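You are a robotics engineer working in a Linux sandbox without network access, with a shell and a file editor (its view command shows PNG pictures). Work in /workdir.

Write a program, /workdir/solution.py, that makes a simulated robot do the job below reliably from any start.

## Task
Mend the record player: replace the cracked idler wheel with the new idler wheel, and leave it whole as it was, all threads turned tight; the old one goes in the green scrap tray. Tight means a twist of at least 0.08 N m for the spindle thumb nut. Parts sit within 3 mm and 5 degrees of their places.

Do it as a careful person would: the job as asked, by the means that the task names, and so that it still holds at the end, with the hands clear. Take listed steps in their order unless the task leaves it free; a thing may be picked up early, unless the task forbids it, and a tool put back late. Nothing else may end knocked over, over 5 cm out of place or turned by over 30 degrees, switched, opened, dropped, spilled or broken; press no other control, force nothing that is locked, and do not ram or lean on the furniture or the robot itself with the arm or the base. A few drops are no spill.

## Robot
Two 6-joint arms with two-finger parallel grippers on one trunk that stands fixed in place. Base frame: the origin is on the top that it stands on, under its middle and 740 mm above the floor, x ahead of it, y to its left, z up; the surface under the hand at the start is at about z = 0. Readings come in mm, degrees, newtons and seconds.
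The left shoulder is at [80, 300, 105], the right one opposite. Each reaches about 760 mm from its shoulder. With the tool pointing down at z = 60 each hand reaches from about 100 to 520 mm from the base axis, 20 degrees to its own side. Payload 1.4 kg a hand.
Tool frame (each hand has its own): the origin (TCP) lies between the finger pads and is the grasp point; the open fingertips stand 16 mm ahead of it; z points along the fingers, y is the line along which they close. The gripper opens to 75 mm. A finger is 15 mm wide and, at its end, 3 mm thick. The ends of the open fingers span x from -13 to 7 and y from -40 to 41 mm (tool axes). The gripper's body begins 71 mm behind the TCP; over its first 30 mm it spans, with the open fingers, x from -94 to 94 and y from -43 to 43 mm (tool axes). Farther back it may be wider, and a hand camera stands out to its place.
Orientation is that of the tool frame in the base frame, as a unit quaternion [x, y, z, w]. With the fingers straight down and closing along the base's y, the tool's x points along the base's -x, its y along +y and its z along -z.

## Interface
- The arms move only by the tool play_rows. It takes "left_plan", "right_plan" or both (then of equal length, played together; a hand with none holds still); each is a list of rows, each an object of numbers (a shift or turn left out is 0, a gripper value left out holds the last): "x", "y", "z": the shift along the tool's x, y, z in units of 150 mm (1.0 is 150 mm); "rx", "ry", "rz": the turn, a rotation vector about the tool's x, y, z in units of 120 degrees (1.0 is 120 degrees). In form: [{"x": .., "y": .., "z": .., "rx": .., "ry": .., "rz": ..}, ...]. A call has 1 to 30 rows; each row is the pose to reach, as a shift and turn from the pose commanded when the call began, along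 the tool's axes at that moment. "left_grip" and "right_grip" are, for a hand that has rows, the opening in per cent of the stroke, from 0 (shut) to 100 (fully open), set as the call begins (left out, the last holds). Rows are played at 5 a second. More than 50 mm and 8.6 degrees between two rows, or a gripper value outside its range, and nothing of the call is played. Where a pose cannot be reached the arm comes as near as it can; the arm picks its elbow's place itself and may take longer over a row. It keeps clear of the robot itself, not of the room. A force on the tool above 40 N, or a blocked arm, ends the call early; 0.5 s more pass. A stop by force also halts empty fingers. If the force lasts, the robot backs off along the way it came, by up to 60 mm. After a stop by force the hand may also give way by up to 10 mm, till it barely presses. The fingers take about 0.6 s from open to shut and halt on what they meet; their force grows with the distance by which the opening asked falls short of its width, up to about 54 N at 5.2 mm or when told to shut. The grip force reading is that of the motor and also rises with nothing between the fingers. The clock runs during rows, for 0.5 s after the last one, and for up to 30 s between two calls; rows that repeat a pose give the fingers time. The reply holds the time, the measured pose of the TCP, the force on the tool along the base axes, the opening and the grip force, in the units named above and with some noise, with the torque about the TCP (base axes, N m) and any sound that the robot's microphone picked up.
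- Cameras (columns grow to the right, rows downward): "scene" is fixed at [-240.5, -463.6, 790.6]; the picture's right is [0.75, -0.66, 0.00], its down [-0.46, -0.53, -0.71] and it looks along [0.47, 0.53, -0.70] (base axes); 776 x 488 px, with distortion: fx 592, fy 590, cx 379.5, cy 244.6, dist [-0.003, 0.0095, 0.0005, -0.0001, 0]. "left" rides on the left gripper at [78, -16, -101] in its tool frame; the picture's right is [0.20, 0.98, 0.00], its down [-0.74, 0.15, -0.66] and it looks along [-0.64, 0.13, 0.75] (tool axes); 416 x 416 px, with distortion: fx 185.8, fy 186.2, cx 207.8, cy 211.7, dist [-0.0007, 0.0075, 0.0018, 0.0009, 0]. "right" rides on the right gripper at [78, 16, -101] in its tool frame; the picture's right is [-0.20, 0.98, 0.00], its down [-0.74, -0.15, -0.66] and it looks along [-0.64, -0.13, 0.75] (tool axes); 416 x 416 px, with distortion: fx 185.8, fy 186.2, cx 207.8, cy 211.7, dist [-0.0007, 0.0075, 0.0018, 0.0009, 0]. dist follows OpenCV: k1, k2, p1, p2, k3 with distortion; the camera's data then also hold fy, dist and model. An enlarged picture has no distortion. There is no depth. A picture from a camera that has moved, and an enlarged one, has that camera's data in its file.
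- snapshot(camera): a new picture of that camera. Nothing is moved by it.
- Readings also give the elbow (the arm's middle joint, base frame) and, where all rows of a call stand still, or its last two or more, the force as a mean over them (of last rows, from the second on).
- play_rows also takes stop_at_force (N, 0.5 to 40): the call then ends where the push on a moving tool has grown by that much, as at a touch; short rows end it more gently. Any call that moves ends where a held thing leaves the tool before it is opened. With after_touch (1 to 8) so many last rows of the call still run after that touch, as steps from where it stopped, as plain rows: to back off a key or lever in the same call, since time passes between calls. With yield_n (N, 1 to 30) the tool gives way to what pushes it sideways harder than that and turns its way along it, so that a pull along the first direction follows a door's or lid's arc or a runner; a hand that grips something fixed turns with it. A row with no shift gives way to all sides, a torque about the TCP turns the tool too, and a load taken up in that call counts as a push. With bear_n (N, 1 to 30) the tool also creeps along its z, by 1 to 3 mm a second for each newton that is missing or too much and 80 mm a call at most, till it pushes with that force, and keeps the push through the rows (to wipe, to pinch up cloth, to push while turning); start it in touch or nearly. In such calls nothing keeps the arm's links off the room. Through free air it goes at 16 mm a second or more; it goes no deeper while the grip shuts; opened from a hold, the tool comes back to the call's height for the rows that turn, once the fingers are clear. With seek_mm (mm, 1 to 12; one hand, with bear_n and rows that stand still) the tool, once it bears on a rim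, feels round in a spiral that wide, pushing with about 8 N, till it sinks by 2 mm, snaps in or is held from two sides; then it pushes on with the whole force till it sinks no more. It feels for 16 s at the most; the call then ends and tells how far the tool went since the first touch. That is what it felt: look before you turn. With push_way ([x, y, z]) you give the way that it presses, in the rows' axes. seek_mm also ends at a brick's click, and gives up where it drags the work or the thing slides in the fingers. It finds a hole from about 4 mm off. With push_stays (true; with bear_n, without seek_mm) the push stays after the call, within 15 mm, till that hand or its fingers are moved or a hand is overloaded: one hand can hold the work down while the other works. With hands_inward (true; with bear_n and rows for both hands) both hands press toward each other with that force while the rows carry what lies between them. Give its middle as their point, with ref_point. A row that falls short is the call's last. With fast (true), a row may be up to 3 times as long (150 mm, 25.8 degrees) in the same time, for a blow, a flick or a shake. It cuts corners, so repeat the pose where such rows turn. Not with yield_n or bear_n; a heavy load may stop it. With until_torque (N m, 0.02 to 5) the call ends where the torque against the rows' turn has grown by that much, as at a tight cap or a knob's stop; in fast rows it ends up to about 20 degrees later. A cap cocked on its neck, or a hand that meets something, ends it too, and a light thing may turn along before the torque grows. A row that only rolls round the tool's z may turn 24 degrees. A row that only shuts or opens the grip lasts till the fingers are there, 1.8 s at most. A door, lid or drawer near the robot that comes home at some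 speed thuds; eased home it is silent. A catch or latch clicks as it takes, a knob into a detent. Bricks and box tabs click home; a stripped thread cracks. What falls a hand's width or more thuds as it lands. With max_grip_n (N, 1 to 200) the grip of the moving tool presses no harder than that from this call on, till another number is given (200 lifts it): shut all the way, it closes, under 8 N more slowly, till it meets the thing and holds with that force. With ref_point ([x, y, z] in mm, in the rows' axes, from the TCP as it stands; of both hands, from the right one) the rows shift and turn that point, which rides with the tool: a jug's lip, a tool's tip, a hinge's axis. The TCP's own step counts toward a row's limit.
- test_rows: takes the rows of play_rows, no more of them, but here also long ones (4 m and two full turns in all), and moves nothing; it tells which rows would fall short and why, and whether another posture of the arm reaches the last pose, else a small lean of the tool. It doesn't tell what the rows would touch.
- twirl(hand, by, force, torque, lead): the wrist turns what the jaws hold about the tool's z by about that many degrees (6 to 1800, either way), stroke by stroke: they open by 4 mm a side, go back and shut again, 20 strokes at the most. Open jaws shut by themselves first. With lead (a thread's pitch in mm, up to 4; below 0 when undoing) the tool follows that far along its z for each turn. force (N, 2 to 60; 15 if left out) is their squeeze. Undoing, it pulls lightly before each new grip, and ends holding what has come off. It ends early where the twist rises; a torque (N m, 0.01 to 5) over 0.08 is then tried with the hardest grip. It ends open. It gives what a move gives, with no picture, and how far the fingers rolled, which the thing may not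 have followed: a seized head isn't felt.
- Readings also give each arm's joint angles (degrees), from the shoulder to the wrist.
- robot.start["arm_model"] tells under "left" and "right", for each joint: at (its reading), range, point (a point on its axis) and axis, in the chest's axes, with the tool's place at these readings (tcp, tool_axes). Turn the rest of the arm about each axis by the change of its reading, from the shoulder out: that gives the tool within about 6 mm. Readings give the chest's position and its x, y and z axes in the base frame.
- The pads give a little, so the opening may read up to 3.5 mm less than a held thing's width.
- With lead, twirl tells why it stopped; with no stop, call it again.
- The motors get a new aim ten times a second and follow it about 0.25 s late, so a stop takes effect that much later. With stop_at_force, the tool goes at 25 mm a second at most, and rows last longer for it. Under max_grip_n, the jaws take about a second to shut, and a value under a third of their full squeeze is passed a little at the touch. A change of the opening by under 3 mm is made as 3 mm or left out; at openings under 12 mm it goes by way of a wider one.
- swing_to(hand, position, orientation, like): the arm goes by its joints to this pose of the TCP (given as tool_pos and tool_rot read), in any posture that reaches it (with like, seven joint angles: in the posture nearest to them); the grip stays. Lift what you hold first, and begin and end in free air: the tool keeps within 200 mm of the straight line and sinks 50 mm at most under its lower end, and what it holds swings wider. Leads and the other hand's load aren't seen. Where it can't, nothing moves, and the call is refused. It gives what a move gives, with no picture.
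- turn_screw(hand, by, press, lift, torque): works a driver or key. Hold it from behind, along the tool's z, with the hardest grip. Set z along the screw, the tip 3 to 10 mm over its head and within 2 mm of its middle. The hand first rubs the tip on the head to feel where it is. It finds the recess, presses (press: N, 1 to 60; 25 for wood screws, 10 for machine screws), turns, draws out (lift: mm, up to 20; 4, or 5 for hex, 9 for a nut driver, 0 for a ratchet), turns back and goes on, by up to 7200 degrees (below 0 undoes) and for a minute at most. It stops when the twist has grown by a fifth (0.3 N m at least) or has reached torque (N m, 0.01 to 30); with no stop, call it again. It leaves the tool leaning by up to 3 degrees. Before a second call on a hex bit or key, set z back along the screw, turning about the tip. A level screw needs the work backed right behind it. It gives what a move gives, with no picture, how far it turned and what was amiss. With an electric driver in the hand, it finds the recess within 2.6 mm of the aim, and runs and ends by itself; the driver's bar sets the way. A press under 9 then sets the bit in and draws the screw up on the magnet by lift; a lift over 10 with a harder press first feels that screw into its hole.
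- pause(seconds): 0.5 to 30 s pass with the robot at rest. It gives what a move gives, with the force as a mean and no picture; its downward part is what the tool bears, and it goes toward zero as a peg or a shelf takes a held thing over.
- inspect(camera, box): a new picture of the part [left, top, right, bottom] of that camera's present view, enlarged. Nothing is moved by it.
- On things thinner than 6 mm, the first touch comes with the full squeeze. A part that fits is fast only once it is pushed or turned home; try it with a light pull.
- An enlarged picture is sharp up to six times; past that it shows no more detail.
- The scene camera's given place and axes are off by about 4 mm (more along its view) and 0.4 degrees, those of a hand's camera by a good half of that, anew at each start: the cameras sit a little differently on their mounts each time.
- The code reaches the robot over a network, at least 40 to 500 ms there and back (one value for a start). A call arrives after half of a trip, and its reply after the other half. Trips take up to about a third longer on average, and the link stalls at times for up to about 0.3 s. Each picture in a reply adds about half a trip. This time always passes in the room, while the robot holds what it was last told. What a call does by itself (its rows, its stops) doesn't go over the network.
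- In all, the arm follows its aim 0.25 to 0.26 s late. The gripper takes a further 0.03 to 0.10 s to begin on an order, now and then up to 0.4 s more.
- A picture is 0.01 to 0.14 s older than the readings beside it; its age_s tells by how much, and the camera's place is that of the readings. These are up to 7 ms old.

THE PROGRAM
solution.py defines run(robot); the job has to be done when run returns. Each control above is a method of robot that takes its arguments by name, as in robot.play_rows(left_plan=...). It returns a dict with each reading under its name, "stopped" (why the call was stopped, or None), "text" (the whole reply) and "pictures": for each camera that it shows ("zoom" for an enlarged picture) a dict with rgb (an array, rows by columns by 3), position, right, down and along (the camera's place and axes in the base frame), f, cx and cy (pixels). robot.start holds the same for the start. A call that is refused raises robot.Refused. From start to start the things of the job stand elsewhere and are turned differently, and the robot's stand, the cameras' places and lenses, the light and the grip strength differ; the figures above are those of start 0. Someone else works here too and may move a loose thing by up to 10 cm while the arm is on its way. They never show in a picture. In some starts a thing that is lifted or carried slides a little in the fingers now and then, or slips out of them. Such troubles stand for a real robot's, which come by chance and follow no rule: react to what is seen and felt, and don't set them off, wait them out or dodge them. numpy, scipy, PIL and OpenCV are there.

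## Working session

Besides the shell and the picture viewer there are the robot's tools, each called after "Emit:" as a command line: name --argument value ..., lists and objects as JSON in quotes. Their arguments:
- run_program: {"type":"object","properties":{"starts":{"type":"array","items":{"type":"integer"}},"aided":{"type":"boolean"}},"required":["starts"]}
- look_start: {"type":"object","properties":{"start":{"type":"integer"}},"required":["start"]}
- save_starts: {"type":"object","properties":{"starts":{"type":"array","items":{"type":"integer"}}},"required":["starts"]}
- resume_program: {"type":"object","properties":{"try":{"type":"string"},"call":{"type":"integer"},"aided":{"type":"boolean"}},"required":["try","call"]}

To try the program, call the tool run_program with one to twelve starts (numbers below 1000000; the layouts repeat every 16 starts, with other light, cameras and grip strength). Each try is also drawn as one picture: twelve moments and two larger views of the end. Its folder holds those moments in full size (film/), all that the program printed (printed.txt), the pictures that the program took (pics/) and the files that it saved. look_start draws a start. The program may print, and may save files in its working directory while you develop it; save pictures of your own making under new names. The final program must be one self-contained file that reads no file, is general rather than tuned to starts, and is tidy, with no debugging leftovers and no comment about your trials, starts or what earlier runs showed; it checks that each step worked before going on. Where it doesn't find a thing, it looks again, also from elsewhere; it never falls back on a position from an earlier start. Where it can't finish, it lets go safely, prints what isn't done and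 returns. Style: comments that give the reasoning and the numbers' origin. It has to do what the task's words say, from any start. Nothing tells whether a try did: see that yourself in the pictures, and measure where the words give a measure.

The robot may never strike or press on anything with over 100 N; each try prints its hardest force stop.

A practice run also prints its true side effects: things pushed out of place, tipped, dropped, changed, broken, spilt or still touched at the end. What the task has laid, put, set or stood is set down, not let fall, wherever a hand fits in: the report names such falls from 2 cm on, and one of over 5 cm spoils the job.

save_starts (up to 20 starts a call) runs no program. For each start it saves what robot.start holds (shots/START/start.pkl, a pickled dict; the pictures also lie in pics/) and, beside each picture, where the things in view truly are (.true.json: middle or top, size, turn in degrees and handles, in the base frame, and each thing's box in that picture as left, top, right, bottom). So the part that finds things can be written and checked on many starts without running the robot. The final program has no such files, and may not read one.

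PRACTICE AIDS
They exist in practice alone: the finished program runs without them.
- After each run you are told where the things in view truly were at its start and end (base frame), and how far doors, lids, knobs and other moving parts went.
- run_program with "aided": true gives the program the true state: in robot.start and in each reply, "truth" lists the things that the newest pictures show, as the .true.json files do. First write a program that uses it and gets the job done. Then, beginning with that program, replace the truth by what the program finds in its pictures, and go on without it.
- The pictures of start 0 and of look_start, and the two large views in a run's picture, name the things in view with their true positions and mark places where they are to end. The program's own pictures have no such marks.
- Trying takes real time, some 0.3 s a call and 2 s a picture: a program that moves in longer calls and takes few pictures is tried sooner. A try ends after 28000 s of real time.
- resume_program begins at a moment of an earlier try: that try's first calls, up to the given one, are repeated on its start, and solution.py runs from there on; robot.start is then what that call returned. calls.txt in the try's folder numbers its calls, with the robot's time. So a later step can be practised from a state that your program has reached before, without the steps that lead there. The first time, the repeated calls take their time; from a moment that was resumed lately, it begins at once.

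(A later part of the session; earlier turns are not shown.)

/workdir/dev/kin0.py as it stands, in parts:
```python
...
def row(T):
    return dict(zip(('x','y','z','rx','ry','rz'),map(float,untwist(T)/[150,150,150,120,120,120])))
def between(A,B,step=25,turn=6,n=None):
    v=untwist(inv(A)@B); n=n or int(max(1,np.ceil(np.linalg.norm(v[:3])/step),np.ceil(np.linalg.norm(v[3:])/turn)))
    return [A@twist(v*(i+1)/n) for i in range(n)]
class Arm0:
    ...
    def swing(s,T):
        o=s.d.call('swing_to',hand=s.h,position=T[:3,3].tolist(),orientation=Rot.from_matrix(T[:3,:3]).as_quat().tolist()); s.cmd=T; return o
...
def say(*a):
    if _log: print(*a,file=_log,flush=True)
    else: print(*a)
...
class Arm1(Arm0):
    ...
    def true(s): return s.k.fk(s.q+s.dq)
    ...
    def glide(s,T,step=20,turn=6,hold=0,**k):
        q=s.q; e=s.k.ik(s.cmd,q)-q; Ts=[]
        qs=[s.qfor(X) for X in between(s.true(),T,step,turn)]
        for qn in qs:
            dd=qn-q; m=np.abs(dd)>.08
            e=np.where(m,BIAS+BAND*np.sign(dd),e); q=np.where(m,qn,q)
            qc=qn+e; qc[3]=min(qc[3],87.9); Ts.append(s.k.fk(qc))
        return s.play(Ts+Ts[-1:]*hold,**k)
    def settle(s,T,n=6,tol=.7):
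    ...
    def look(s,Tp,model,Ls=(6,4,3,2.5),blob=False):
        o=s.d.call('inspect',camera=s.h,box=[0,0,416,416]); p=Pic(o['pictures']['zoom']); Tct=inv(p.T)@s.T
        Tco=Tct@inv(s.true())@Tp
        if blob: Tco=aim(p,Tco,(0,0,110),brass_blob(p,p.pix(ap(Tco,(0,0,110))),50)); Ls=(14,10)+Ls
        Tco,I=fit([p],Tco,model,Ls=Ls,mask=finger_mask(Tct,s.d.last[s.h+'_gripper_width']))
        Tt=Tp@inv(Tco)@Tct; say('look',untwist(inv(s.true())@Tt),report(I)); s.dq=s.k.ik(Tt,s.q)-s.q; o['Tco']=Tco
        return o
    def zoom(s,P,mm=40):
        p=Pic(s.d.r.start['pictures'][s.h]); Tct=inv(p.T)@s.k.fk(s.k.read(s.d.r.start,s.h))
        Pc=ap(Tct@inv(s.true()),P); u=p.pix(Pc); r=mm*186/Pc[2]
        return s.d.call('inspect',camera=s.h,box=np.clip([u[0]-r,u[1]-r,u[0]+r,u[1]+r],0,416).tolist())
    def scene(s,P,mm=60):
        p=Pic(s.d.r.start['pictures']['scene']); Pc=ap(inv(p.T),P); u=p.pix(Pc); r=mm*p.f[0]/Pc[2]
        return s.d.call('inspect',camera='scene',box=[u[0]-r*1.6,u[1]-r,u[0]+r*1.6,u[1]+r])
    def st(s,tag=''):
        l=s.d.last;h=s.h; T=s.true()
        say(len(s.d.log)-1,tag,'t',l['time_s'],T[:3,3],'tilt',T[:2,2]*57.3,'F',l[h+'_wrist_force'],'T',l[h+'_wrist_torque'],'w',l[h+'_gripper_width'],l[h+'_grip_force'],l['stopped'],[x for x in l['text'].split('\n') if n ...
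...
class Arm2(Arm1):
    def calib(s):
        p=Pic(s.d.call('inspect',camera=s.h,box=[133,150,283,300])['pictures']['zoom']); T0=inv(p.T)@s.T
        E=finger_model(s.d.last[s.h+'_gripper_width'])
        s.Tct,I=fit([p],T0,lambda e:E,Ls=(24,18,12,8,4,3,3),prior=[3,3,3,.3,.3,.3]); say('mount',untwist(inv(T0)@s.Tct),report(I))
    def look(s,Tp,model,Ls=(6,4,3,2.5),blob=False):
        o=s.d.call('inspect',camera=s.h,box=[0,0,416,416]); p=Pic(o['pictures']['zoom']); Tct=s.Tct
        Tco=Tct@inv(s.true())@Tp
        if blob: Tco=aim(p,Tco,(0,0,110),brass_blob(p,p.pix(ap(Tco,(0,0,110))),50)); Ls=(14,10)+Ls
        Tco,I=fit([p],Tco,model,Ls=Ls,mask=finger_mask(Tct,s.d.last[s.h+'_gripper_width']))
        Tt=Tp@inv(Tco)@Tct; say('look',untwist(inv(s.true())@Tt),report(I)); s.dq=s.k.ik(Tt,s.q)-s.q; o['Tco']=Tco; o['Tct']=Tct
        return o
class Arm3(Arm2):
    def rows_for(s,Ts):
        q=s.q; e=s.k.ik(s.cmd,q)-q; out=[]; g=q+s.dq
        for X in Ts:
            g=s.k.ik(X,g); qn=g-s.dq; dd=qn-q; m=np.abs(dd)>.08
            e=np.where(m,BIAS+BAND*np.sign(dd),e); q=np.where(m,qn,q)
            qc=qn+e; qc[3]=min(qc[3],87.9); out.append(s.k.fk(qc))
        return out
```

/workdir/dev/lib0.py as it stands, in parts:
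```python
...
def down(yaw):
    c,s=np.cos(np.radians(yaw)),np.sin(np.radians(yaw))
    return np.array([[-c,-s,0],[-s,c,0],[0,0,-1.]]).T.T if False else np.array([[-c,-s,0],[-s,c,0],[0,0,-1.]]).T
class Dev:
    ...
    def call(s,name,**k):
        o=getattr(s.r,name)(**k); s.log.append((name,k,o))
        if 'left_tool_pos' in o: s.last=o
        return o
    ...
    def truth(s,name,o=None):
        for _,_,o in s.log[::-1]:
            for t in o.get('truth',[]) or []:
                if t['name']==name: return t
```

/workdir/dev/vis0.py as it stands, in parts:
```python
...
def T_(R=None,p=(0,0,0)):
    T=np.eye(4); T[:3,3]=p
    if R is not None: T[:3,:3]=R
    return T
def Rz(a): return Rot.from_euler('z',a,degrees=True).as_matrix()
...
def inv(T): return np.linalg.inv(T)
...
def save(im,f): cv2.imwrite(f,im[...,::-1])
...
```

```bash
cd /workdir && ls && cat dev/b.sh && cat dev/lib0.py dev/kin0.py
```

```text
__pycache__
dev
pics
runs
shots
solution.py
start0
cd /workdir; cat dev/lib0.py dev/vis0.py dev/kin0.py dev/$1.py > solution.py; python3 -m py_compile solution.py; date
import numpy as np, pickle, time
from scipy.spatial.transform import Rotation as Rot
np.set_printoptions(precision=2,suppress=True,linewidth=200)
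def down(yaw):
    c,s=np.cos(np.radians(yaw)),np.sin(np.radians(yaw))
    return np.array([[-c,-s,0],[-s,c,0],[0,0,-1.]]).T.T if False else np.array([[-c,-s,0],[-s,c,0],[0,0,-1.]]).T
class Dev:
    def __init__(s,robot):
        s.r=robot; s.last=robot.start; s.log=[('start',{},robot.start)]
    def call(s,name,**k):
        o=getattr(s.r,name)(**k); s.log.append((name,k,o))
        if 'left_tool_pos' in o: s.last=o
        return o
    def pose(s,h):
        return np.array(s.last[h+'_tool_pos']),Rot.from_quat(s.last[h+'_tool_rot']).as_matrix()
    def show(s,h,tag=''):
        p,R=s.pose(h); l=s.last
        print(tag,'t',l['time_s'],p,'z',R[:,2]*57.3,'yaw %.1f'%np.degrees(np.arctan2(-R[1,0],-R[0,0])),'F',l[h+'_wrist_force'],'T',l[h+'_wrist_torque'],'w',l[h+'_gripper_width'],l[h+'_grip_force'],'q',l[h+'_joint angles'],l['stopped'])
    def rel(s,h,dp,dr=(0,0,0),n=None,hold=0,grip=None,step=25,**k):
        p,R=s.pose(h); dp=R.T@np.array(dp,float); dr=R.T@np.array(dr,float)
        n=n or int(max(1,np.ceil(np.linalg.norm(dp)/step),np.ceil(np.linalg.norm(dr)/6)))
        rows=[dict(zip(('x','y','z','rx','ry','rz'),map(float,np.r_[dp/150,dr/120]*min(1,(i+1)/n)))) for i in range(n+hold)]
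        k[h+'_plan']=rows
        if grip is not None: k[h+'_grip']=grip
        return s.call('play_rows',**k)
    def go(s,h,pt,Rt,it=1,**k):
        for i in range(it):
            p,R=s.pose(h)
            o=s.rel(h,np.array(pt)-p,np.degrees(Rot.from_matrix(Rt@R.T).as_rotvec()),**k)
            s.show(h,'go %s'%np.array(pt))
        return o
    def save(s):
        pickle.dump(s.log,open('log.pkl','wb'))
    def truth(s,name,o=None):
        for _,_,o in s.log[::-1]:
            for t in o.get('truth',[]) or []:
                if t['name']==name: return t
J6=[0,1,3,4,5,6]
class Kin:
    def __init__(s,m,chest):
        s.at=np.array(m['at'])[J6]; s.ax=np.array(m['axis'])[J6]; s.ax/=np.linalg.norm(s.ax,axis=1)[:,None]
        s.pt=np.array(m['point'])[J6]+chest; s.rng=np.array(m['range'])[J6]
        s.T0=T_(Rot.from_matrix(np.array(m['tool_axes']).T).as_matrix(),np.array(m['tcp'])+chest)
    def fk(s,q,jac=False):
        T=np.eye(4); A=[];P=[]
        for a,p,r in zip(s.ax,s.pt,Rot.from_rotvec(s.ax*np.radians(q-s.at)[:,None]).as_matrix()):
            A.append(T[:3,:3]@a); P.append(ap(T,p)); T=T@T_(r,p-r@p)
        T=T@s.T0
        if not jac: return T
        A=np.array(A); return T,np.vstack([np.radians(np.cross(A,T[:3,3]-np.array(P))).T,A.T])
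    def ik(s,T,q):
        q=np.array(q,float)
        for i in range(30):
            F,J=s.fk(q,True); e=np.r_[T[:3,3]-F[:3,3],np.degrees(Rot.from_matrix(T[:3,:3]@F[:3,:3].T).as_rotvec())]
            d=np.linalg.solve(J.T@J+1e-4*np.eye(6),J.T@e); q+=d*min(1,15/max(abs(d).max(),1e-9))
            if abs(d).max()<1e-4: break
        return q
    def read(s,o,h):
        q=np.array(o[h+'_joint angles'])[J6]; F,J=s.fk(q,True)
        e=np.r_[o[h+'_tool_pos']-F[:3,3],np.degrees((Rot.from_quat(o[h+'_tool_rot'])*Rot.from_matrix(F[:3,:3]).inv()).as_rotvec())]
        w=1/np.array([.15,.15,.15,.05,.05,.05]); A=np.vstack([J*w[:,None],np.eye(6)/.035])
        return q+np.linalg.lstsq(A,np.r_[e*w,np.zeros(6)],rcond=None)[0]
def row(T):
    return dict(zip(('x','y','z','rx','ry','rz'),map(float,untwist(T)/[150,150,150,120,120,120])))
def between(A,B,step=25,turn=6,n=None):
    v=untwist(inv(A)@B); n=n or int(max(1,np.ceil(np.linalg.norm(v[:3])/step),np.ceil(np.linalg.norm(v[3:])/turn)))
    return [A@twist(v*(i+1)/n) for i in range(n)]
class Arm0:
    def __init__(s,d,h):
        s.d=d;s.h=h;s.k=Kin(d.r.start['arm_model'][h],np.array([0,0,105.])); s.cmd=None
    @property
    def q(s): return s.k.read(s.d.last,s.h)
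    @property
    def T(s): return s.k.fk(s.q)
    def swing(s,T):
        o=s.d.call('swing_to',hand=s.h,position=T[:3,3].tolist(),orientation=Rot.from_matrix(T[:3,:3]).as_quat().tolist()); s.cmd=T; return o
    def play(s,Ts,grip=None,**k):
        for i in range(0,len(Ts),30):
            kk=dict(k); kk[s.h+'_plan']=[row(inv(s.cmd)@T) for T in Ts[i:i+30]]
            if grip is not None: kk[s.h+'_grip']=grip
            o=s.d.call('play_rows',**kk); s.cmd=Ts[i:i+30][-1]; o['cmd']=s.cmd
            if 'out of reach' in o['text'] or o['stopped']: print('!!',o['stopped'],[l for l in o['text'].split('\n') if 'reach' in l])
        return o
    def to(s,T,hold=0,step=25,**k): return s.play(between(s.cmd,T,step)+[T]*hold,**k)
_log=open('log.txt','w') if __name__!='__main__' else None
def say(*a):
    if _log: print(*a,file=_log,flush=True)
    else: print(*a)
print_=print
BAND=np.array([.35,.9,.8,.55,.65,.55]); BIAS=np.array([0,-.1,-.2,0,0,0])
G.update(dz=57.7,dy0=-98.8,dy1=91.3,hr=19.1,hz0=88.5,hz1=101.5,nr=12.3)
class Arm1(Arm0):
    dq=np.zeros(6); mount=np.eye(4)
    def true(s): return s.k.fk(s.q+s.dq)
    def qfor(s,T): return s.k.ik(T,s.q+s.dq)-s.dq
    def glide(s,T,step=20,turn=6,hold=0,**k):
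        q=s.q; e=s.k.ik(s.cmd,q)-q; Ts=[]
        qs=[s.qfor(X) for X in between(s.true(),T,step,turn)]
        for qn in qs:
            dd=qn-q; m=np.abs(dd)>.08
            e=np.where(m,BIAS+BAND*np.sign(dd),e); q=np.where(m,qn,q)
            qc=qn+e; qc[3]=min(qc[3],87.9); Ts.append(s.k.fk(qc))
        return s.play(Ts+Ts[-1:]*hold,**k)
    def settle(s,T,n=6,tol=.7):
        qd=s.qfor(T)
        for i in range(n):
            v=untwist(inv(T)@s.true()); say('   settle',v,'dq',qd-s.q)
            if np.linalg.norm(v[:2])<tol and abs(v[2])<1 and np.linalg.norm(v[3:5])<.7: break
            q=s.q; qc=s.k.ik(s.cmd,q); e=qc-q-BIAS; err=qd-q
            same=e*np.sign(err)>.6*BAND
            qc=np.where(np.abs(err)<.1,qc,np.where(same,qc+err*.8,qd+BIAS+BAND*np.sign(err)*.9))
            qc[3]=min(qc[3],87.9); s.play([s.k.fk(qc)]*2)
    def look(s,Tp,model,Ls=(6,4,3,2.5),blob=False):
        o=s.d.call('inspect',camera=s.h,box=[0,0,416,416]); p=Pic(o['pictures']['zoom']); Tct=inv(p.T)@s.T
        Tco=Tct@inv(s.true())@Tp
        if blob: Tco=aim(p,Tco,(0,0,110),brass_blob(p,p.pix(ap(Tco,(0,0,110))),50)); Ls=(14,10)+Ls
        Tco,I=fit([p],Tco,model,Ls=Ls,mask=finger_mask(Tct,s.d.last[s.h+'_gripper_width']))
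        Tt=Tp@inv(Tco)@Tct; say('look',untwist(inv(s.true())@Tt),report(I)); s.dq=s.k.ik(Tt,s.q)-s.q; o['Tco']=Tco
        return o
    def zoom(s,P,mm=40):
        p=Pic(s.d.r.start['pictures'][s.h]); Tct=inv(p.T)@s.k.fk(s.k.read(s.d.r.start,s.h))
        Pc=ap(Tct@inv(s.true()),P); u=p.pix(Pc); r=mm*186/Pc[2]
        return s.d.call('inspect',camera=s.h,box=np.clip([u[0]-r,u[1]-r,u[0]+r,u[1]+r],0,416).tolist())
    def scene(s,P,mm=60):
        p=Pic(s.d.r.start['pictures']['scene']); Pc=ap(inv(p.T),P); u=p.pix(Pc); r=mm*p.f[0]/Pc[2]
        return s.d.call('inspect',camera='scene',box=[u[0]-r*1.6,u[1]-r,u[0]+r*1.6,u[1]+r])
    def st(s,tag=''):
        l=s.d.last;h=s.h; T=s.true()
        say(len(s.d.log)-1,tag,'t',l['time_s'],T[:3,3],'tilt',T[:2,2]*57.3,'F',l[h+'_wrist_force'],'T',l[h+'_wrist_torque'],'w',l[h+'_gripper_width'],l[h+'_grip_force'],l['stopped'],[x for x in l['text'].split('\n') if not x.startswith(('left_','right_','chest','time_s','left joints','right joints'))])
def no_nut(eye):
    E=whole(eye); m=E.K!=7; return Edges([(E.P[m],E.D[m],E.O[m],E.W[m],E.S[m],E.K[m])])
def bare(eye): return Edges(deck_edges(eye,G,False))
FV=np.array([[6.04,.06,14.44],[-5.7,-.15,13.26],[-30.89,.74,-15.71],[6.69,2.79,15.1],[6.72,7.74,-12.89],[6.83,15.1,-30.72]])+[0,0,.7]
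def finger_model(w):
    es=[]
    for sg in (-1,1):
        P=np.c_[FV[:,0],sg*(FV[:,1]+w/2),FV[:,2]]
        for k,(i,j,n,o) in enumerate([(0,1,8,(0,-1,0)),(1,2,24,(0,-1,0)),(3,4,16,(0,1,0)),(4,5,14,(0,1,0)),(0,3,3,(0,0,1))]):
            t=.3 if k==4 else .12
            es.append(e_line(P[i]+(P[j]-P[i])*t,P[j]+(P[i]-P[j])*t,np.array(o)*[1,sg,1],LUM,-1,n,k))
    return Edges(es)
class Arm2(Arm1):
    def calib(s):
        p=Pic(s.d.call('inspect',camera=s.h,box=[133,150,283,300])['pictures']['zoom']); T0=inv(p.T)@s.T
        E=finger_model(s.d.last[s.h+'_gripper_width'])
        s.Tct,I=fit([p],T0,lambda e:E,Ls=(24,18,12,8,4,3,3),prior=[3,3,3,.3,.3,.3]); say('mount',untwist(inv(T0)@s.Tct),report(I))
    def look(s,Tp,model,Ls=(6,4,3,2.5),blob=False):
        o=s.d.call('inspect',camera=s.h,box=[0,0,416,416]); p=Pic(o['pictures']['zoom']); Tct=s.Tct
        Tco=Tct@inv(s.true())@Tp
        if blob: Tco=aim(p,Tco,(0,0,110),brass_blob(p,p.pix(ap(Tco,(0,0,110))),50)); Ls=(14,10)+Ls
        Tco,I=fit([p],Tco,model,Ls=Ls,mask=finger_mask(Tct,s.d.last[s.h+'_gripper_width']))
        Tt=Tp@inv(Tco)@Tct; say('look',untwist(inv(s.true())@Tt),report(I)); s.dq=s.k.ik(Tt,s.q)-s.q; o['Tco']=Tco; o['Tct']=Tct
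        return o
class Arm3(Arm2):
    def rows_for(s,Ts):
        q=s.q; e=s.k.ik(s.cmd,q)-q; out=[]; g=q+s.dq
        for X in Ts:
            g=s.k.ik(X,g); qn=g-s.dq; dd=qn-q; m=np.abs(dd)>.08
            e=np.where(m,BIAS+BAND*np.sign(dd),e); q=np.where(m,qn,q)
            qc=qn+e; qc[3]=min(qc[3],87.9); out.append(s.k.fk(qc))
        return out
```

```bash
cd /workdir && cat dev/vis0.py dev/e6.py
```

```text
import numpy as np, cv2
from scipy.spatial.transform import Rotation as Rot
from scipy import ndimage
def T_(R=None,p=(0,0,0)):
    T=np.eye(4); T[:3,3]=p
    if R is not None: T[:3,:3]=R
    return T
def Rz(a): return Rot.from_euler('z',a,degrees=True).as_matrix()
def ap(T,P): return np.asarray(P,float)@T[:3,:3].T+T[:3,3]
def inv(T): return np.linalg.inv(T)
def twist(v): return T_(Rot.from_rotvec(np.radians(v[3:6])).as_matrix(),v[:3])
def untwist(T): return np.r_[T[:3,3],np.degrees(Rot.from_matrix(T[:3,:3]).as_rotvec())]
HALF=0.5
class Pic:
    def __init__(s,d):
        s.d=d; s.rgb=d['rgb']
        s.T=T_(Rot.from_matrix(np.column_stack([d['right'],d['down'],d['along']])).as_matrix(),d['position'])
        s.f=np.array([d['f'],d.get('fy',d['f'])]); s.c=np.array([d['cx'],d['cy']])-HALF
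        s.k=np.array(d.get('dist',np.zeros(5)),float)
        s.img=cv2.GaussianBlur(s.rgb.astype(np.float32),(0,0),0.8)
    def pix(s,P):
        z=np.maximum(P[...,2],1e-3); x=P[...,0]/z; y=P[...,1]/z; r=x*x+y*y
        k1,k2,p1,p2,k3=s.k; g=1+r*(k1+r*(k2+r*k3))
        return np.stack([x*g+2*p1*x*y+p2*(r+2*x*x),y*g+p1*(r+2*y*y)+2*p2*x*y],-1)*s.f+s.c
    def ray(s,uv):
        n=cv2.undistortPoints(((np.array(uv,float).reshape(-1,1,2)-s.c)/s.f),np.eye(3),s.k).reshape(-1,2)
        return np.c_[n,np.ones(len(n))]
    def onplane(s,uv,z,Tco):
        Toc=inv(Tco); d=s.ray(uv)@Toc[:3,:3].T; o=Toc[:3,3]
        return o+d*((z-o[2])/d[:,2])[:,None]
def circ(c,r,z,n=72):
    a=np.arange(n+1)*2*np.pi/n
    return np.c_[c[0]+r*np.cos(a),c[1]+r*np.sin(a),np.full(n+1,z)]
def rect(c,a,b,z,n=20):
    C=np.array([[-a,-b],[a,-b],[a,b],[-a,b],[-a,-b]])+np.array(c)
    P=np.concatenate([np.linspace(C[i],C[i+1],n) for i in range(4)])
    return np.c_[P,np.full(len(P),z)]
def draw(pic,Tco,curves,k=2,crop=None):
    im=cv2.resize(pic.rgb,None,fx=k,fy=k,interpolation=cv2.INTER_CUBIC)
    for c in curves:
        uv=(pic.pix(ap(Tco,c))+.5)*k-.5
        for u in uv:
            if np.abs(u).max()<5000: cv2.circle(im,tuple(np.round(u*16).astype(int)),12,(0,255,255),-1,cv2.LINE_AA,4)
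    return im
def save(im,f): cv2.imwrite(f,im[...,::-1])
LUM=np.array([.25,.6,.15]); BRASS=np.array([.6,.4,-1.]); REDC=np.array([1.,-1,0])
class Edges:
    """points P, tangents D, outward directions O, channel W, kind index"""
    def __init__(s,parts):
        s.P,s.D,s.O,s.W,s.S,s.K=[np.concatenate(x) for x in zip(*parts)]
def e_circ(c,r,z,W,sign,n,kind,a0=0,a1=360):
    a=np.radians(np.linspace(a0,a1,n,endpoint=False)); o=np.c_[np.cos(a),np.sin(a),0*a]
    return (o*r+[c[0],c[1],z],np.c_[-o[:,1],o[:,0],0*a],o,np.tile(W,(n,1)),np.full(n,sign),np.full(n,kind))
def e_line(a,b,o,W,sign,n,kind):
    a=np.array(a,float);b=np.array(b,float)
    return (np.linspace(a,b,n),np.tile((b-a)/np.linalg.norm(b-a),(n,1)),np.tile(np.array(o,float),(n,1)),np.tile(W,(n,1)),np.full(n,sign),np.full(n,kind))
def sub(e,m): return tuple(x[m] for x in e)
def hidden(P,eye,c,r,z0,z1):
    """ray from P to eye passes through the upright cylinder"""
    d=eye-P; dz=np.where(np.abs(d[:,2])<1e-6,1e-6,d[:,2])
    t0=np.clip((z0-P[:,2])/dz,0,1); t1=np.clip((z1-P[:,2])/dz,0,1)
    w=np.array(c)-P[:,:2]; t=np.clip((w*d[:,:2]).sum(1)/np.maximum((d[:,:2]**2).sum(1),1e-9),np.minimum(t0,t1),np.maximum(t0,t1))
    return (np.abs(t1-t0)>1e-6)&(np.linalg.norm(w-t[:,None]*d[:,:2],axis=1)<r)
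def search(pic,Tco,E,L,mask=None):
    Pc=ap(Tco,E.P); uv=pic.pix(Pc); t=pic.pix(ap(Tco,E.P+E.D*.1))-uv; t/=np.linalg.norm(t,axis=1)[:,None]+1e-12
    n=np.c_[-t[:,1],t[:,0]]; n*=np.sign(((pic.pix(ap(Tco,E.P+E.O*.1))-uv)*n).sum(1))[:,None]
    h,w=pic.img.shape[:2]
    ok=(Pc[:,2]>20)&(uv[:,0]>3)&(uv[:,0]<w-4)&(uv[:,1]>3)&(uv[:,1]<h-4)
    if mask is not None: ok&=mask(Pc)
    s=np.arange(-L-1,L+1.01,.5)
    g=0
    for o in (-1.5,0,1.5):
        q=np.clip(uv[:,None]+s[None,:,None]*n[:,None]+o*t[:,None],-50,2000).astype(np.float32)
        g=g+(cv2.remap(pic.img,q[...,0],q[...,1],cv2.INTER_LINEAR,borderMode=cv2.BORDER_REPLICATE)*E.W[:,None]).sum(2)/3
    d=g[:,:-2]-g[:,2:]; s=s[1:-1]
    d=np.where(E.S[:,None]==0,np.abs(d),d*E.S[:,None])
    peak=np.zeros(d.shape,bool); peak[:,1:-1]=(d[:,1:-1]>=d[:,:-2])&(d[:,1:-1]>d[:,2:])
    i=np.clip((d*peak*np.exp(-.5*(s/(L*.8))**2)).argmax(1),1,len(s)-2); k=np.arange(len(i))
    a,b,c=d[k,i-1],d[k,i],d[k,i+1]
    off=s[i]+.25*np.clip((a-c)/np.minimum(a-2*b+c,-1e-6),-1,1)
    seen=ok.copy(); ok&=peak[k,i]&(b>2.0)
    return uv+off[:,None]*n,n,np.where(ok,np.minimum(b/10,1),0),seen
def fit(pics,Tco,model,Ls=(10,6,4,3,2.5),prior=None,mask=None):
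    """pics share one camera pose"""
    T0=Tco.copy()
    for L in Ls:
        E=model(inv(Tco)[:3,3]); obs=[search(p,Tco,E,L,mask) for p in pics]
        def res(T): return np.concatenate([((p.pix(ap(T,E.P))-o[0])*o[1]).sum(1) for p,o in zip(pics,obs)])
        w0=np.concatenate([o[2] for o in obs])
        for it in range(4):
            r=res(Tco); J=np.stack([(res(Tco@twist(np.eye(6)[k]*.01))-r)/.01 for k in range(6)],1)
            w=w0/(1+(r/(max(L/6,.4) if it else L/3))**2)**(2 if it>1 else 1)
            Hs=np.eye(6)*1e-3 if prior is None else np.diag(1/np.array(prior,float)**2)
            H=J.T@(J*w[:,None])
            Tco=Tco@twist(-np.linalg.solve(H+Hs,J.T@(w*r)+Hs@untwist(inv(T0)@Tco)))
    r=res(Tco)
    return Tco,dict(E=E,obs=obs,r=r,w=w0,H=H,K=np.tile(E.K,len(pics)),seen=np.concatenate([o[3] for o in obs]))
def report(I):
    return ' '.join('%d:%d/%d %+.2f~%.2f'%(k,((I['K']==k)&(I['w']>0)&(abs(I['r'])<1)).sum(),((I['K']==k)&I['seen']).sum(),np.median(I['r'][m]),np.median(abs(I['r'][m]-np.median(I['r'][m])))) for k in np.unique(I['K']) for m in [(I['K']==k)&(I['w']>0)] if m.any())
def drawfit(pic,Tco,I,j=0,k=2):
    im=cv2.resize(pic.rgb,None,fx=k,fy=k,interpolation=cv2.INTER_CUBIC); o=I['obs'][j]
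    uv=pic.pix(ap(Tco,I['E'].P))
    for u,v,n,w,s in zip(uv,*o):
        if s: cv2.circle(im,tuple(np.round(((u+.5)*k-.5)*16).astype(int)),14,(0,255,0) if w>0 and abs((u-v)@n)<1 else (255,0,255),-1,cv2.LINE_AA,4)
    return im
G=dict(dz=57.,dx0=-88.,dx1=152.,dy0=-99.,dy1=91.,mr=75.3,mz=88.,hr=19.,hz0=88.,hz1=100.,nr=12.,nz=114.)
def deck_edges(eye,G=G,platter=True):
    z=G['dz'];x0,x1,y0,y1=G['dx0'],G['dx1'],G['dy0'],G['dy1']
    es=[e_line((x0+4,y0,z),(x1-4,y0,z),(0,-1,0),LUM,1,80,0),e_line((x0+4,y1,z),(x1-4,y1,z),(0,1,0),LUM,1,80,1),
        e_line((x0,y0+4,z),(x0,y1-4,z),(-1,0,0),LUM,1,64,2),e_line((x1,y0+4,z),(x1,y1-4,z),(1,0,0),LUM,1,64,3)]
    if platter: es=[sub(e,~hidden(e[0],eye,(0,0),82,60,89)) for e in es]
    return es
def whole(eye,G=G):
    es=deck_edges(eye,G); az=np.degrees(np.arctan2(eye[1],eye[0]))
    es.append(e_circ((0,0),G['mr'],G['mz'],LUM,-1,120,4))
    es.append(e_circ((0,0),G['hr'],G['hz0'],LUM,1,30,5,az-65,az+65))
    e=e_circ((0,0),G['hr'],G['hz1'],LUM,1,40,6,az+90,az+270); es.append(sub(e,~hidden(e[0],eye,(0,0),14,103,114)))
    es.append(e_circ((0,0),G['nr'],G['nz'],BRASS,1,24,7,az+110,az+250))
    return Edges(es)
def brass_blob(pic,uv,rad):
    f=pic.rgb.astype(np.float32); m=((f[...,0]-f[...,2])/(f[...,0]+10)>.55)&(f[...,1]>.6*f[...,0])&(f[...,0]>40)
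    n,lab,st,cen=cv2.connectedComponentsWithStats(m.astype(np.uint8))
    sc=[st[i,4]*(np.linalg.norm(cen[i]-uv)<rad) for i in range(1,n)]
    return cen[1+int(np.argmax(sc))]
def aim(pic,Tco,P,uv):
    a=ap(Tco,P); a=a/np.linalg.norm(a); b=pic.ray(uv)[0]; b/=np.linalg.norm(b)
    return T_(Rot.from_rotvec(np.cross(a,b)).as_matrix())@Tco
def behind_box(P,eye,lo,hi):
    d=eye-P; d=np.where(np.abs(d)<1e-9,1e-9,d); a=(np.array(lo)-P)/d; b=(np.array(hi)-P)/d
    return np.maximum(np.minimum(a,b).max(1),0)<np.minimum(np.maximum(a,b).min(1),1)
ARM=[((113,-92,80),(139,86,101)),((110,52,57),(142,84,85))]
def deck_edges(eye,G=G,platter=True):
    z=G['dz'];x0,x1,y0,y1=G['dx0'],G['dx1'],G['dy0'],G['dy1']
    es=[e_line((x0+4,y0,z),(x1-4,y0,z),(0,-1,0),LUM,1,80,0),e_line((x0+4,y1,z),(x1-4,y1,z),(0,1,0),LUM,1,80,1),
        e_line((x0,y0+4,z),(x0,y1-4,z),(-1,0,0),LUM,1,64,2),e_line((x1,y0+4,z),(x1,y1-4,z),(1,0,0),LUM,1,64,3)]
    if platter: es=[sub(e,~hidden(e[0],eye,(0,0),82,60,89)) for e in es]
    es=[sub(e,~(behind_box(e[0],eye,*ARM[0])|behind_box(e[0],eye,*ARM[1])|hidden(e[0],eye,(-70,-80),12,57,74))) for e in es]
    return es
from scipy.spatial import ConvexHull
def finger_hulls(w):
    out=[]
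    for s in (1,-1):
        out.append(np.array([(x,s*(w/2+y),z) for z,xs,ys in ((18,(-9,9),(-2,4.5)),(-62,(-85,24),(-2,42)),(-75,(-85,24),(-2,42))) for x in xs for y in ys]))
    out.append(np.array([(x,y,z) for x in (-90,8) for y in (-52,52) for z in (-58,-150)]))
    return out
def finger_mask(Tct,w):
    hs=[]
    for P in finger_hulls(w):
        Q=ap(Tct,P); hs.append(ConvexHull(Q[:,:2]/np.maximum(Q[:,2:],5)).equations)
    def m(Pc):
        n=np.c_[Pc[:,:2]/np.maximum(Pc[:,2:],1e-3),np.ones(len(Pc))]
        return ~np.any([(n@h.T<0).all(1) for h in hs],0)
    return m
def run(robot):
  d=Dev(robot); h='left'; a=Arm3(d,h)
  try:
    t=d.truth('spindle thumb nut'); c=np.array(t['centre']); Tp=T_(Rz(t['yaw']),(c[0],c[1],0))
    a.swing(T_(down(0),(260,300,150))); a.play([a.cmd]*2,grip=55); a.calib()
    yaw=np.degrees(np.arctan2(c[1]-300,c[0]-60))
    at=lambda z,dy=0,xy=c: T_(down(yaw+dy),(xy[0],xy[1],z))
    a.glide(at(160),hold=1); a.look(Tp,whole,blob=True)
    a.glide(at(140,-100),hold=1,grip=55,turn=8); a.look(Tp,whole)
    z=121.
    a.glide(at(z,-100),step=5,hold=1); a.look(Tp,whole); a.settle(at(z,-100),n=2); a.st('at nut')
    for i in range(22):
        a.play([a.cmd],grip=0,max_grip_n=20); a.st('shut')
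        a.play(a.rows_for([at(z+.55*k/13,-100+200*k/13) for k in range(1,14)]),fast=True); a.st('turned'); z+=.55
        z0=a.true()[2,3]; keep=a.cmd
        a.play([T_(p=(0,0,k))@keep for k in (4,8,8)]); a.st('pull'); 
        if i%4==0 or a.true()[2,3]-z0>4: a.zoom([c[0],c[1],z-10]); say(d.truth('spindle thumb nut'))
        if a.true()[2,3]-z0>4: break
        a.play([keep])
        a.play([keep]+a.rows_for([at(z,100-200*k/10) for k in range(1,11)]),fast=True,grip=55); a.st('back')
        if i%4==0: a.look(Tp,no_nut)
    a.glide(at(155,100),step=8); a.st('lifted'); a.zoom([c[0],c[1],140]); a.scene([c[0],c[1],120]); say(d.truth('spindle thumb nut'))
  finally: d.save()
```

View /workdir/start0/pics/000_scene.png

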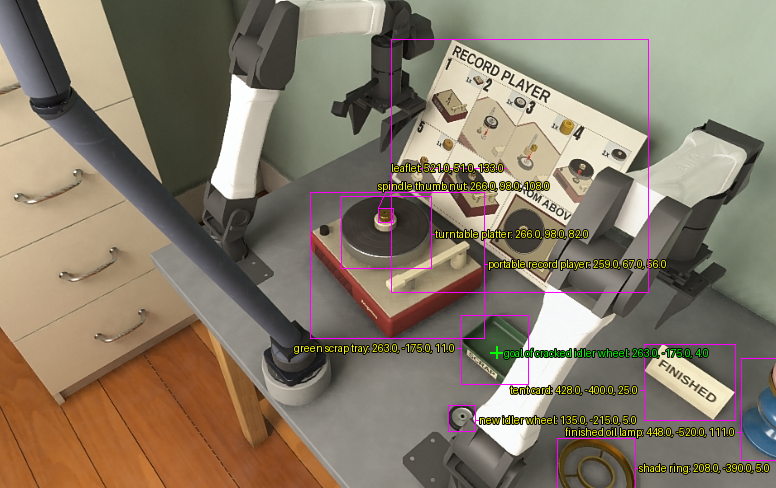

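```bash
cd /workdir && cat runs/008_start0/calls.txt | cut -c1-100 | sed -n '1,14p;66,90p'; cat shots/0/pics/000_scene.true.json | head -c 3500
```

```text
1 1.2 s swing_to
2 2.5 s play_rows
3 2.7 s inspect
4 5.8 s play_rows
5 6.0 s inspect
6 9.7 s play_rows
7 9.9 s inspect
8 11.9 s play_rows
9 12.2 s inspect
10 13.4 s play_rows
11 15.5 s play_rows
12 18.9 s play_rows
13 20.3 s play_rows
14 20.5 s inspect
66 126.8 s play_rows
67 128.9 s play_rows
68 132.2 s play_rows
69 134.1 s play_rows
70 135.0 s play_rows
71 138.1 s play_rows
72 140.4 s play_rows
73 143.8 s play_rows
74 145.1 s play_rows
75 146.0 s play_rows
76 149.1 s play_rows
77 151.5 s play_rows
78 155.0 s play_rows
79 156.3 s play_rows
80 156.5 s inspect
81 157.5 s play_rows
82 160.6 s play_rows
83 160.9 s inspect
84 163.1 s play_rows
85 165.3 s play_rows
86 166.7 s play_rows
87 167.6 s play_rows
88 170.1 s play_rows
89 172.2 s play_rows
90 175.2 s play_rows
{"time_s": 0.0, "things": [{"name": "portable record player", "centre": [259.0, 67.0, 56.0], "size": [250.0, 200.0, 112.0], "yaw": -96.0, "tilt": 0, "foot_top_z": [0.0, 112.0], "box": [310, 192, 484, 338]}, {"name": "new idler wheel", "centre": [135.0, -215.0, 5.0], "size": [40.0, 40.0, 10.0], "yaw": -92.0, "tilt": 0, "foot_top_z": [0.0, 10.0], "box": [448, 405, 475, 431]}, {"name": "turntable platter", "centre": [266.0, 98.0, 82.0], "size": [157.0, 157.0, 40.0], "yaw": -96.0, "tilt": 0, "foot_top_z": [62.0, 102.0], "box": [341, 196, 431, 268]}, {"name": "spindle thumb nut", "centre": [266.0, 98.0, 108.0], "size": [25.0, 25.0, 11.0], "yaw": -96.0, "tilt": 0, "foot_top_z": [103.0, 114.0], "box": [378, 208, 393, 222]}, {"name": "scrap", "top": [263.0, -175.0, 4.0], "size": [94.0, 79.0], "yaw": -90.0}, {"name": "tent card", "centre": [428.0, -400.0, 25.0], "size":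 [110.0, 44.0, 50.0], "yaw": -90.0, "tilt": 0, "foot_top_z": [0.0, 50.0], "box": [644, 344, 735, 420]}, {"name": "green scrap tray", "centre": [263.0, -175.0, 11.0], "size": [100.0, 85.0, 22.0], "yaw": -90.0, "tilt": 0, "foot_top_z": [0.0, 22.0], "box": [461, 315, 528, 384]}, {"name": "finished oil lamp", "centre": [448.0, -520.0, 111.0], "size": [100.0, 100.0, 222.0], "yaw": -120.0, "tilt": 0, "foot_top_z": [0.0, 222.0], "box": [741, 358, 781, 460]}, {"name": "shade ring", "centre": [208.0, -390.0, 5.0], "size": [101.0, 101.0, 9.0], "yaw": -70.0, "tilt": 0, "foot_top_z": [0.0, 9.0], "box": [557, 438, 635, 495]}, {"name": "leaflet", "centre": [521.0, 51.0, 133.0], "size": [420.0, 193.0, 265.0], "yaw": -92.0, "tilt": 0, "foot_top_z": [0.0, 265.0], "box": [391, 39, 648, 292]}]}
```

```bash
cd /workdir && cat >> dev/kin0.py <<'EOF'
class Arm4(Arm3):
    def play(s,Ts,grip=None,**k):
        for i in range(0,len(Ts),30):
            kk=dict(k); kk[s.h+'_plan']=[row(inv(s.cmd)@T) for T in Ts[i:i+30]]
            if grip is not None: kk[s.h+'_grip']=grip
            o=s.d.call('play_rows',**kk); s.cmd=Ts[i:i+30][-1]
            if 'out of reach' in o['text'] or o['stopped']: say('!!',o['stopped'],[l for l in o['text'].split('\n') if 'reach' in l])
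            if o['stopped']: s.cmd=s.T
            o['cmd']=s.cmd; o['dq']=s.dq
            if o['stopped']: break
        return o
    def path(s,Ts,step=20,turn=6,hold=0,**k):
        W=[];A=s.true()
        for T in Ts: W+=between(A,T,step,turn); A=T
        R=s.rows_for(W); return s.play(R+R[-1:]*hold,**k)
    def down_to(s,T,extra=10):
        s.path([T_(p=(0,0,10))@T],step=15); s.path([T_(p=(0,0,-extra))@T],step=4,hold=1); s.st('down')
EOF
cat > dev/e7.py <<'EOF'
def run(robot):
  d=Dev(robot); h='left'; a=Arm4(d,h)
  try:
    t=d.truth('spindle thumb nut'); c=np.array(t['centre']); Tp=T_(Rz(t['yaw']),(c[0],c[1],0))
    a.swing(T_(down(0),(260,300,150))); a.play([a.cmd]*2,grip=55); a.calib(); say('Tct',a.Tct.tolist())
    rad=lambda p: np.degrees(np.arctan2(p[1]-300,p[0]-60))
    at=lambda z,dy=0,xy=c: T_(down(rad(xy)+dy),(xy[0],xy[1],z))
    a.glide(at(160),hold=1); a.look(Tp,whole,blob=True)
    a.glide(at(140,-100),hold=1,grip=55,turn=8); a.look(Tp,whole)
    z=121.
    a.glide(at(z,-100),step=5,hold=1); a.look(Tp,whole); a.settle(at(z,-100),n=2); a.st('at nut')
    for i in range(22):
        a.play([a.cmd],grip=0,max_grip_n=20); a.st('shut'); z0=a.true()[2,3]
        R=a.rows_for([at(z+.55*k/13,-100+200*k/13) for k in range(1,14)]); keep=R[-1]; z+=.5
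        if i>=9: R+=[T_(p=(0,0,k))@keep for k in (6,12,12)]
        a.play(R,fast=True); a.st('turned')
        if a.true()[2,3]-z0>4: break
        if i>=9: a.play([keep])
        a.play([keep]+a.rows_for([at(z,100-200*k/10) for k in range(1,11)]),fast=True,grip=55); a.st('back')
    a.path([at(150,100),at(150,0)],turn=8); a.st('lifted'); a.zoom([c[0],c[1],140]); say(d.truth('spindle thumb nut'))
    N=(370,370); a.path([at(150,0,N),at(50,0,N)]); a.down_to(at(18,0,N)); a.zoom([N[0],N[1],10]); say(d.truth('spindle thumb nut'))
    a.play([a.cmd],grip=80); a.path([at(150,0,N),at(150,0)],hold=1); a.look(Tp,no_nut); a.zoom([c[0],c[1],100])
    a.path([at(120,0)],hold=1); a.look(Tp,no_nut); a.path([at(107,0)],step=4,hold=1); a.settle(at(107),n=2)
    a.play([a.cmd],grip=0,max_grip_n=45); a.st('hub')
    a.path([at(135)],step=5,hold=1); a.st('up1'); a.scene([c[0],c[1],100],110); say(d.truth('turntable platter'))
    a.path([at(168)],step=5,hold=1); a.st('up2'); a.scene([c[0],c[1],100],110); say(d.truth('turntable platter'))
    P=(240,345); a.path([at(168,0,P)],hold=1); a.st('over'); a.scene([c[0],c[1],70],70); a.down_to(at(45,0,P)); say(d.truth('turntable platter'))
    a.play([a.cmd],grip=100); a.path([at(150,0,P),at(150,0)],hold=1); a.look(Tp,bare); a.zoom([c[0],c[1],70],70); d.call('snapshot',camera='scene')
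    say(d.log[-1][2]['truth'])
  finally: d.save()
EOF
sh dev/b.sh e7
```

```text
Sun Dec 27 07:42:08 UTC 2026
```

Emit:
run_program --starts '[0]' --aided true

```text
start 0: the program crashed; ended at 19 s after 14 calls; force stops 0; side effects: rp nut is still touched; picture: runs/009_start0/film.png
truly, at the start (base frame, mm): portable record player middle [259.0, 67.0, 56.0], turned -96.0 degrees; new idler wheel middle [135.0, -215.0, 5.0], turned -92.0 degrees; turntable platter middle [266.0, 98.0, 82.0], turned -96.0 degrees; spindle thumb nut middle [266.0, 98.0, 108.0], turned -96.0 degrees; scrap top [263.0, -175.0, 4.0], turned -90.0 degrees; tent card middle [428.0, -400.0, 25.0], turned -90.0 degrees; green scrap tray middle [263.0, -175.0, 11.0], turned -90.0 degrees; finished oil lamp middle [448.0, -520.0, 111.0], turned -120.0 degrees; shade ring middle [208.0, -390.0, 5.0], turned -70.0 degrees; leaflet middle [521.0, 51.0, 133.0], turned -92.0 degrees
truly, at the end (base frame, mm): portable record player middle [259.0, 67.0, 56.0], turned -96.0 degrees; new idler wheel middle [135.0, -215.0, 5.0], turned -92.0 degrees; turntable platter middle [266.0, 99.0, 82.0], turned -98.0 degrees; spindle thumb nut middle [266.0, 98.0, 108.0], turned -96.0 degrees; scrap top [263.0, -175.0, 4.0], turned -90.0 degrees; tent card middle [428.0, -400.0, 25.0], turned -90.0 degrees; green scrap tray middle [263.0, -175.0, 11.0], turned -90.0 degrees; finished oil lamp middle [448.0, -520.0, 111.0], turned -120.0 degrees; shade ring middle [208.0, -390.0, 5.0], turned -70.0 degrees; leaflet middle [521.0, 51.0, 133.0], turned -92.0 degrees; china lamp font middle [178.0, -580.0, 48.0], turned -90.0 degrees
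Traceback (most recent call last):
  File "solution.py", line 350, in run
    a.play([keep]+a.rows_for([at(z,100-200*k/10) for k in range(1,11)]),fast=True,grip=55); a.st('back')
    ~~~~~~^^^^^^^^^^^^^^^^^^^^^^^^^^^^^^^^^^^^^^^^^^^^^^^^^^^^^^^^^^^^^^^^^^^^^^^^^^^^^^^^
  File "solution.py", line 320, in play
    o=s.d.call('play_rows',**kk); s.cmd=Ts[i:i+30][-1]
  File "solution.py", line 11, in call
    o=getattr(s.r,name)(**k); s.log.append((name,k,o))
Refused: row 1 steps farther than a row can; nothing moved
```

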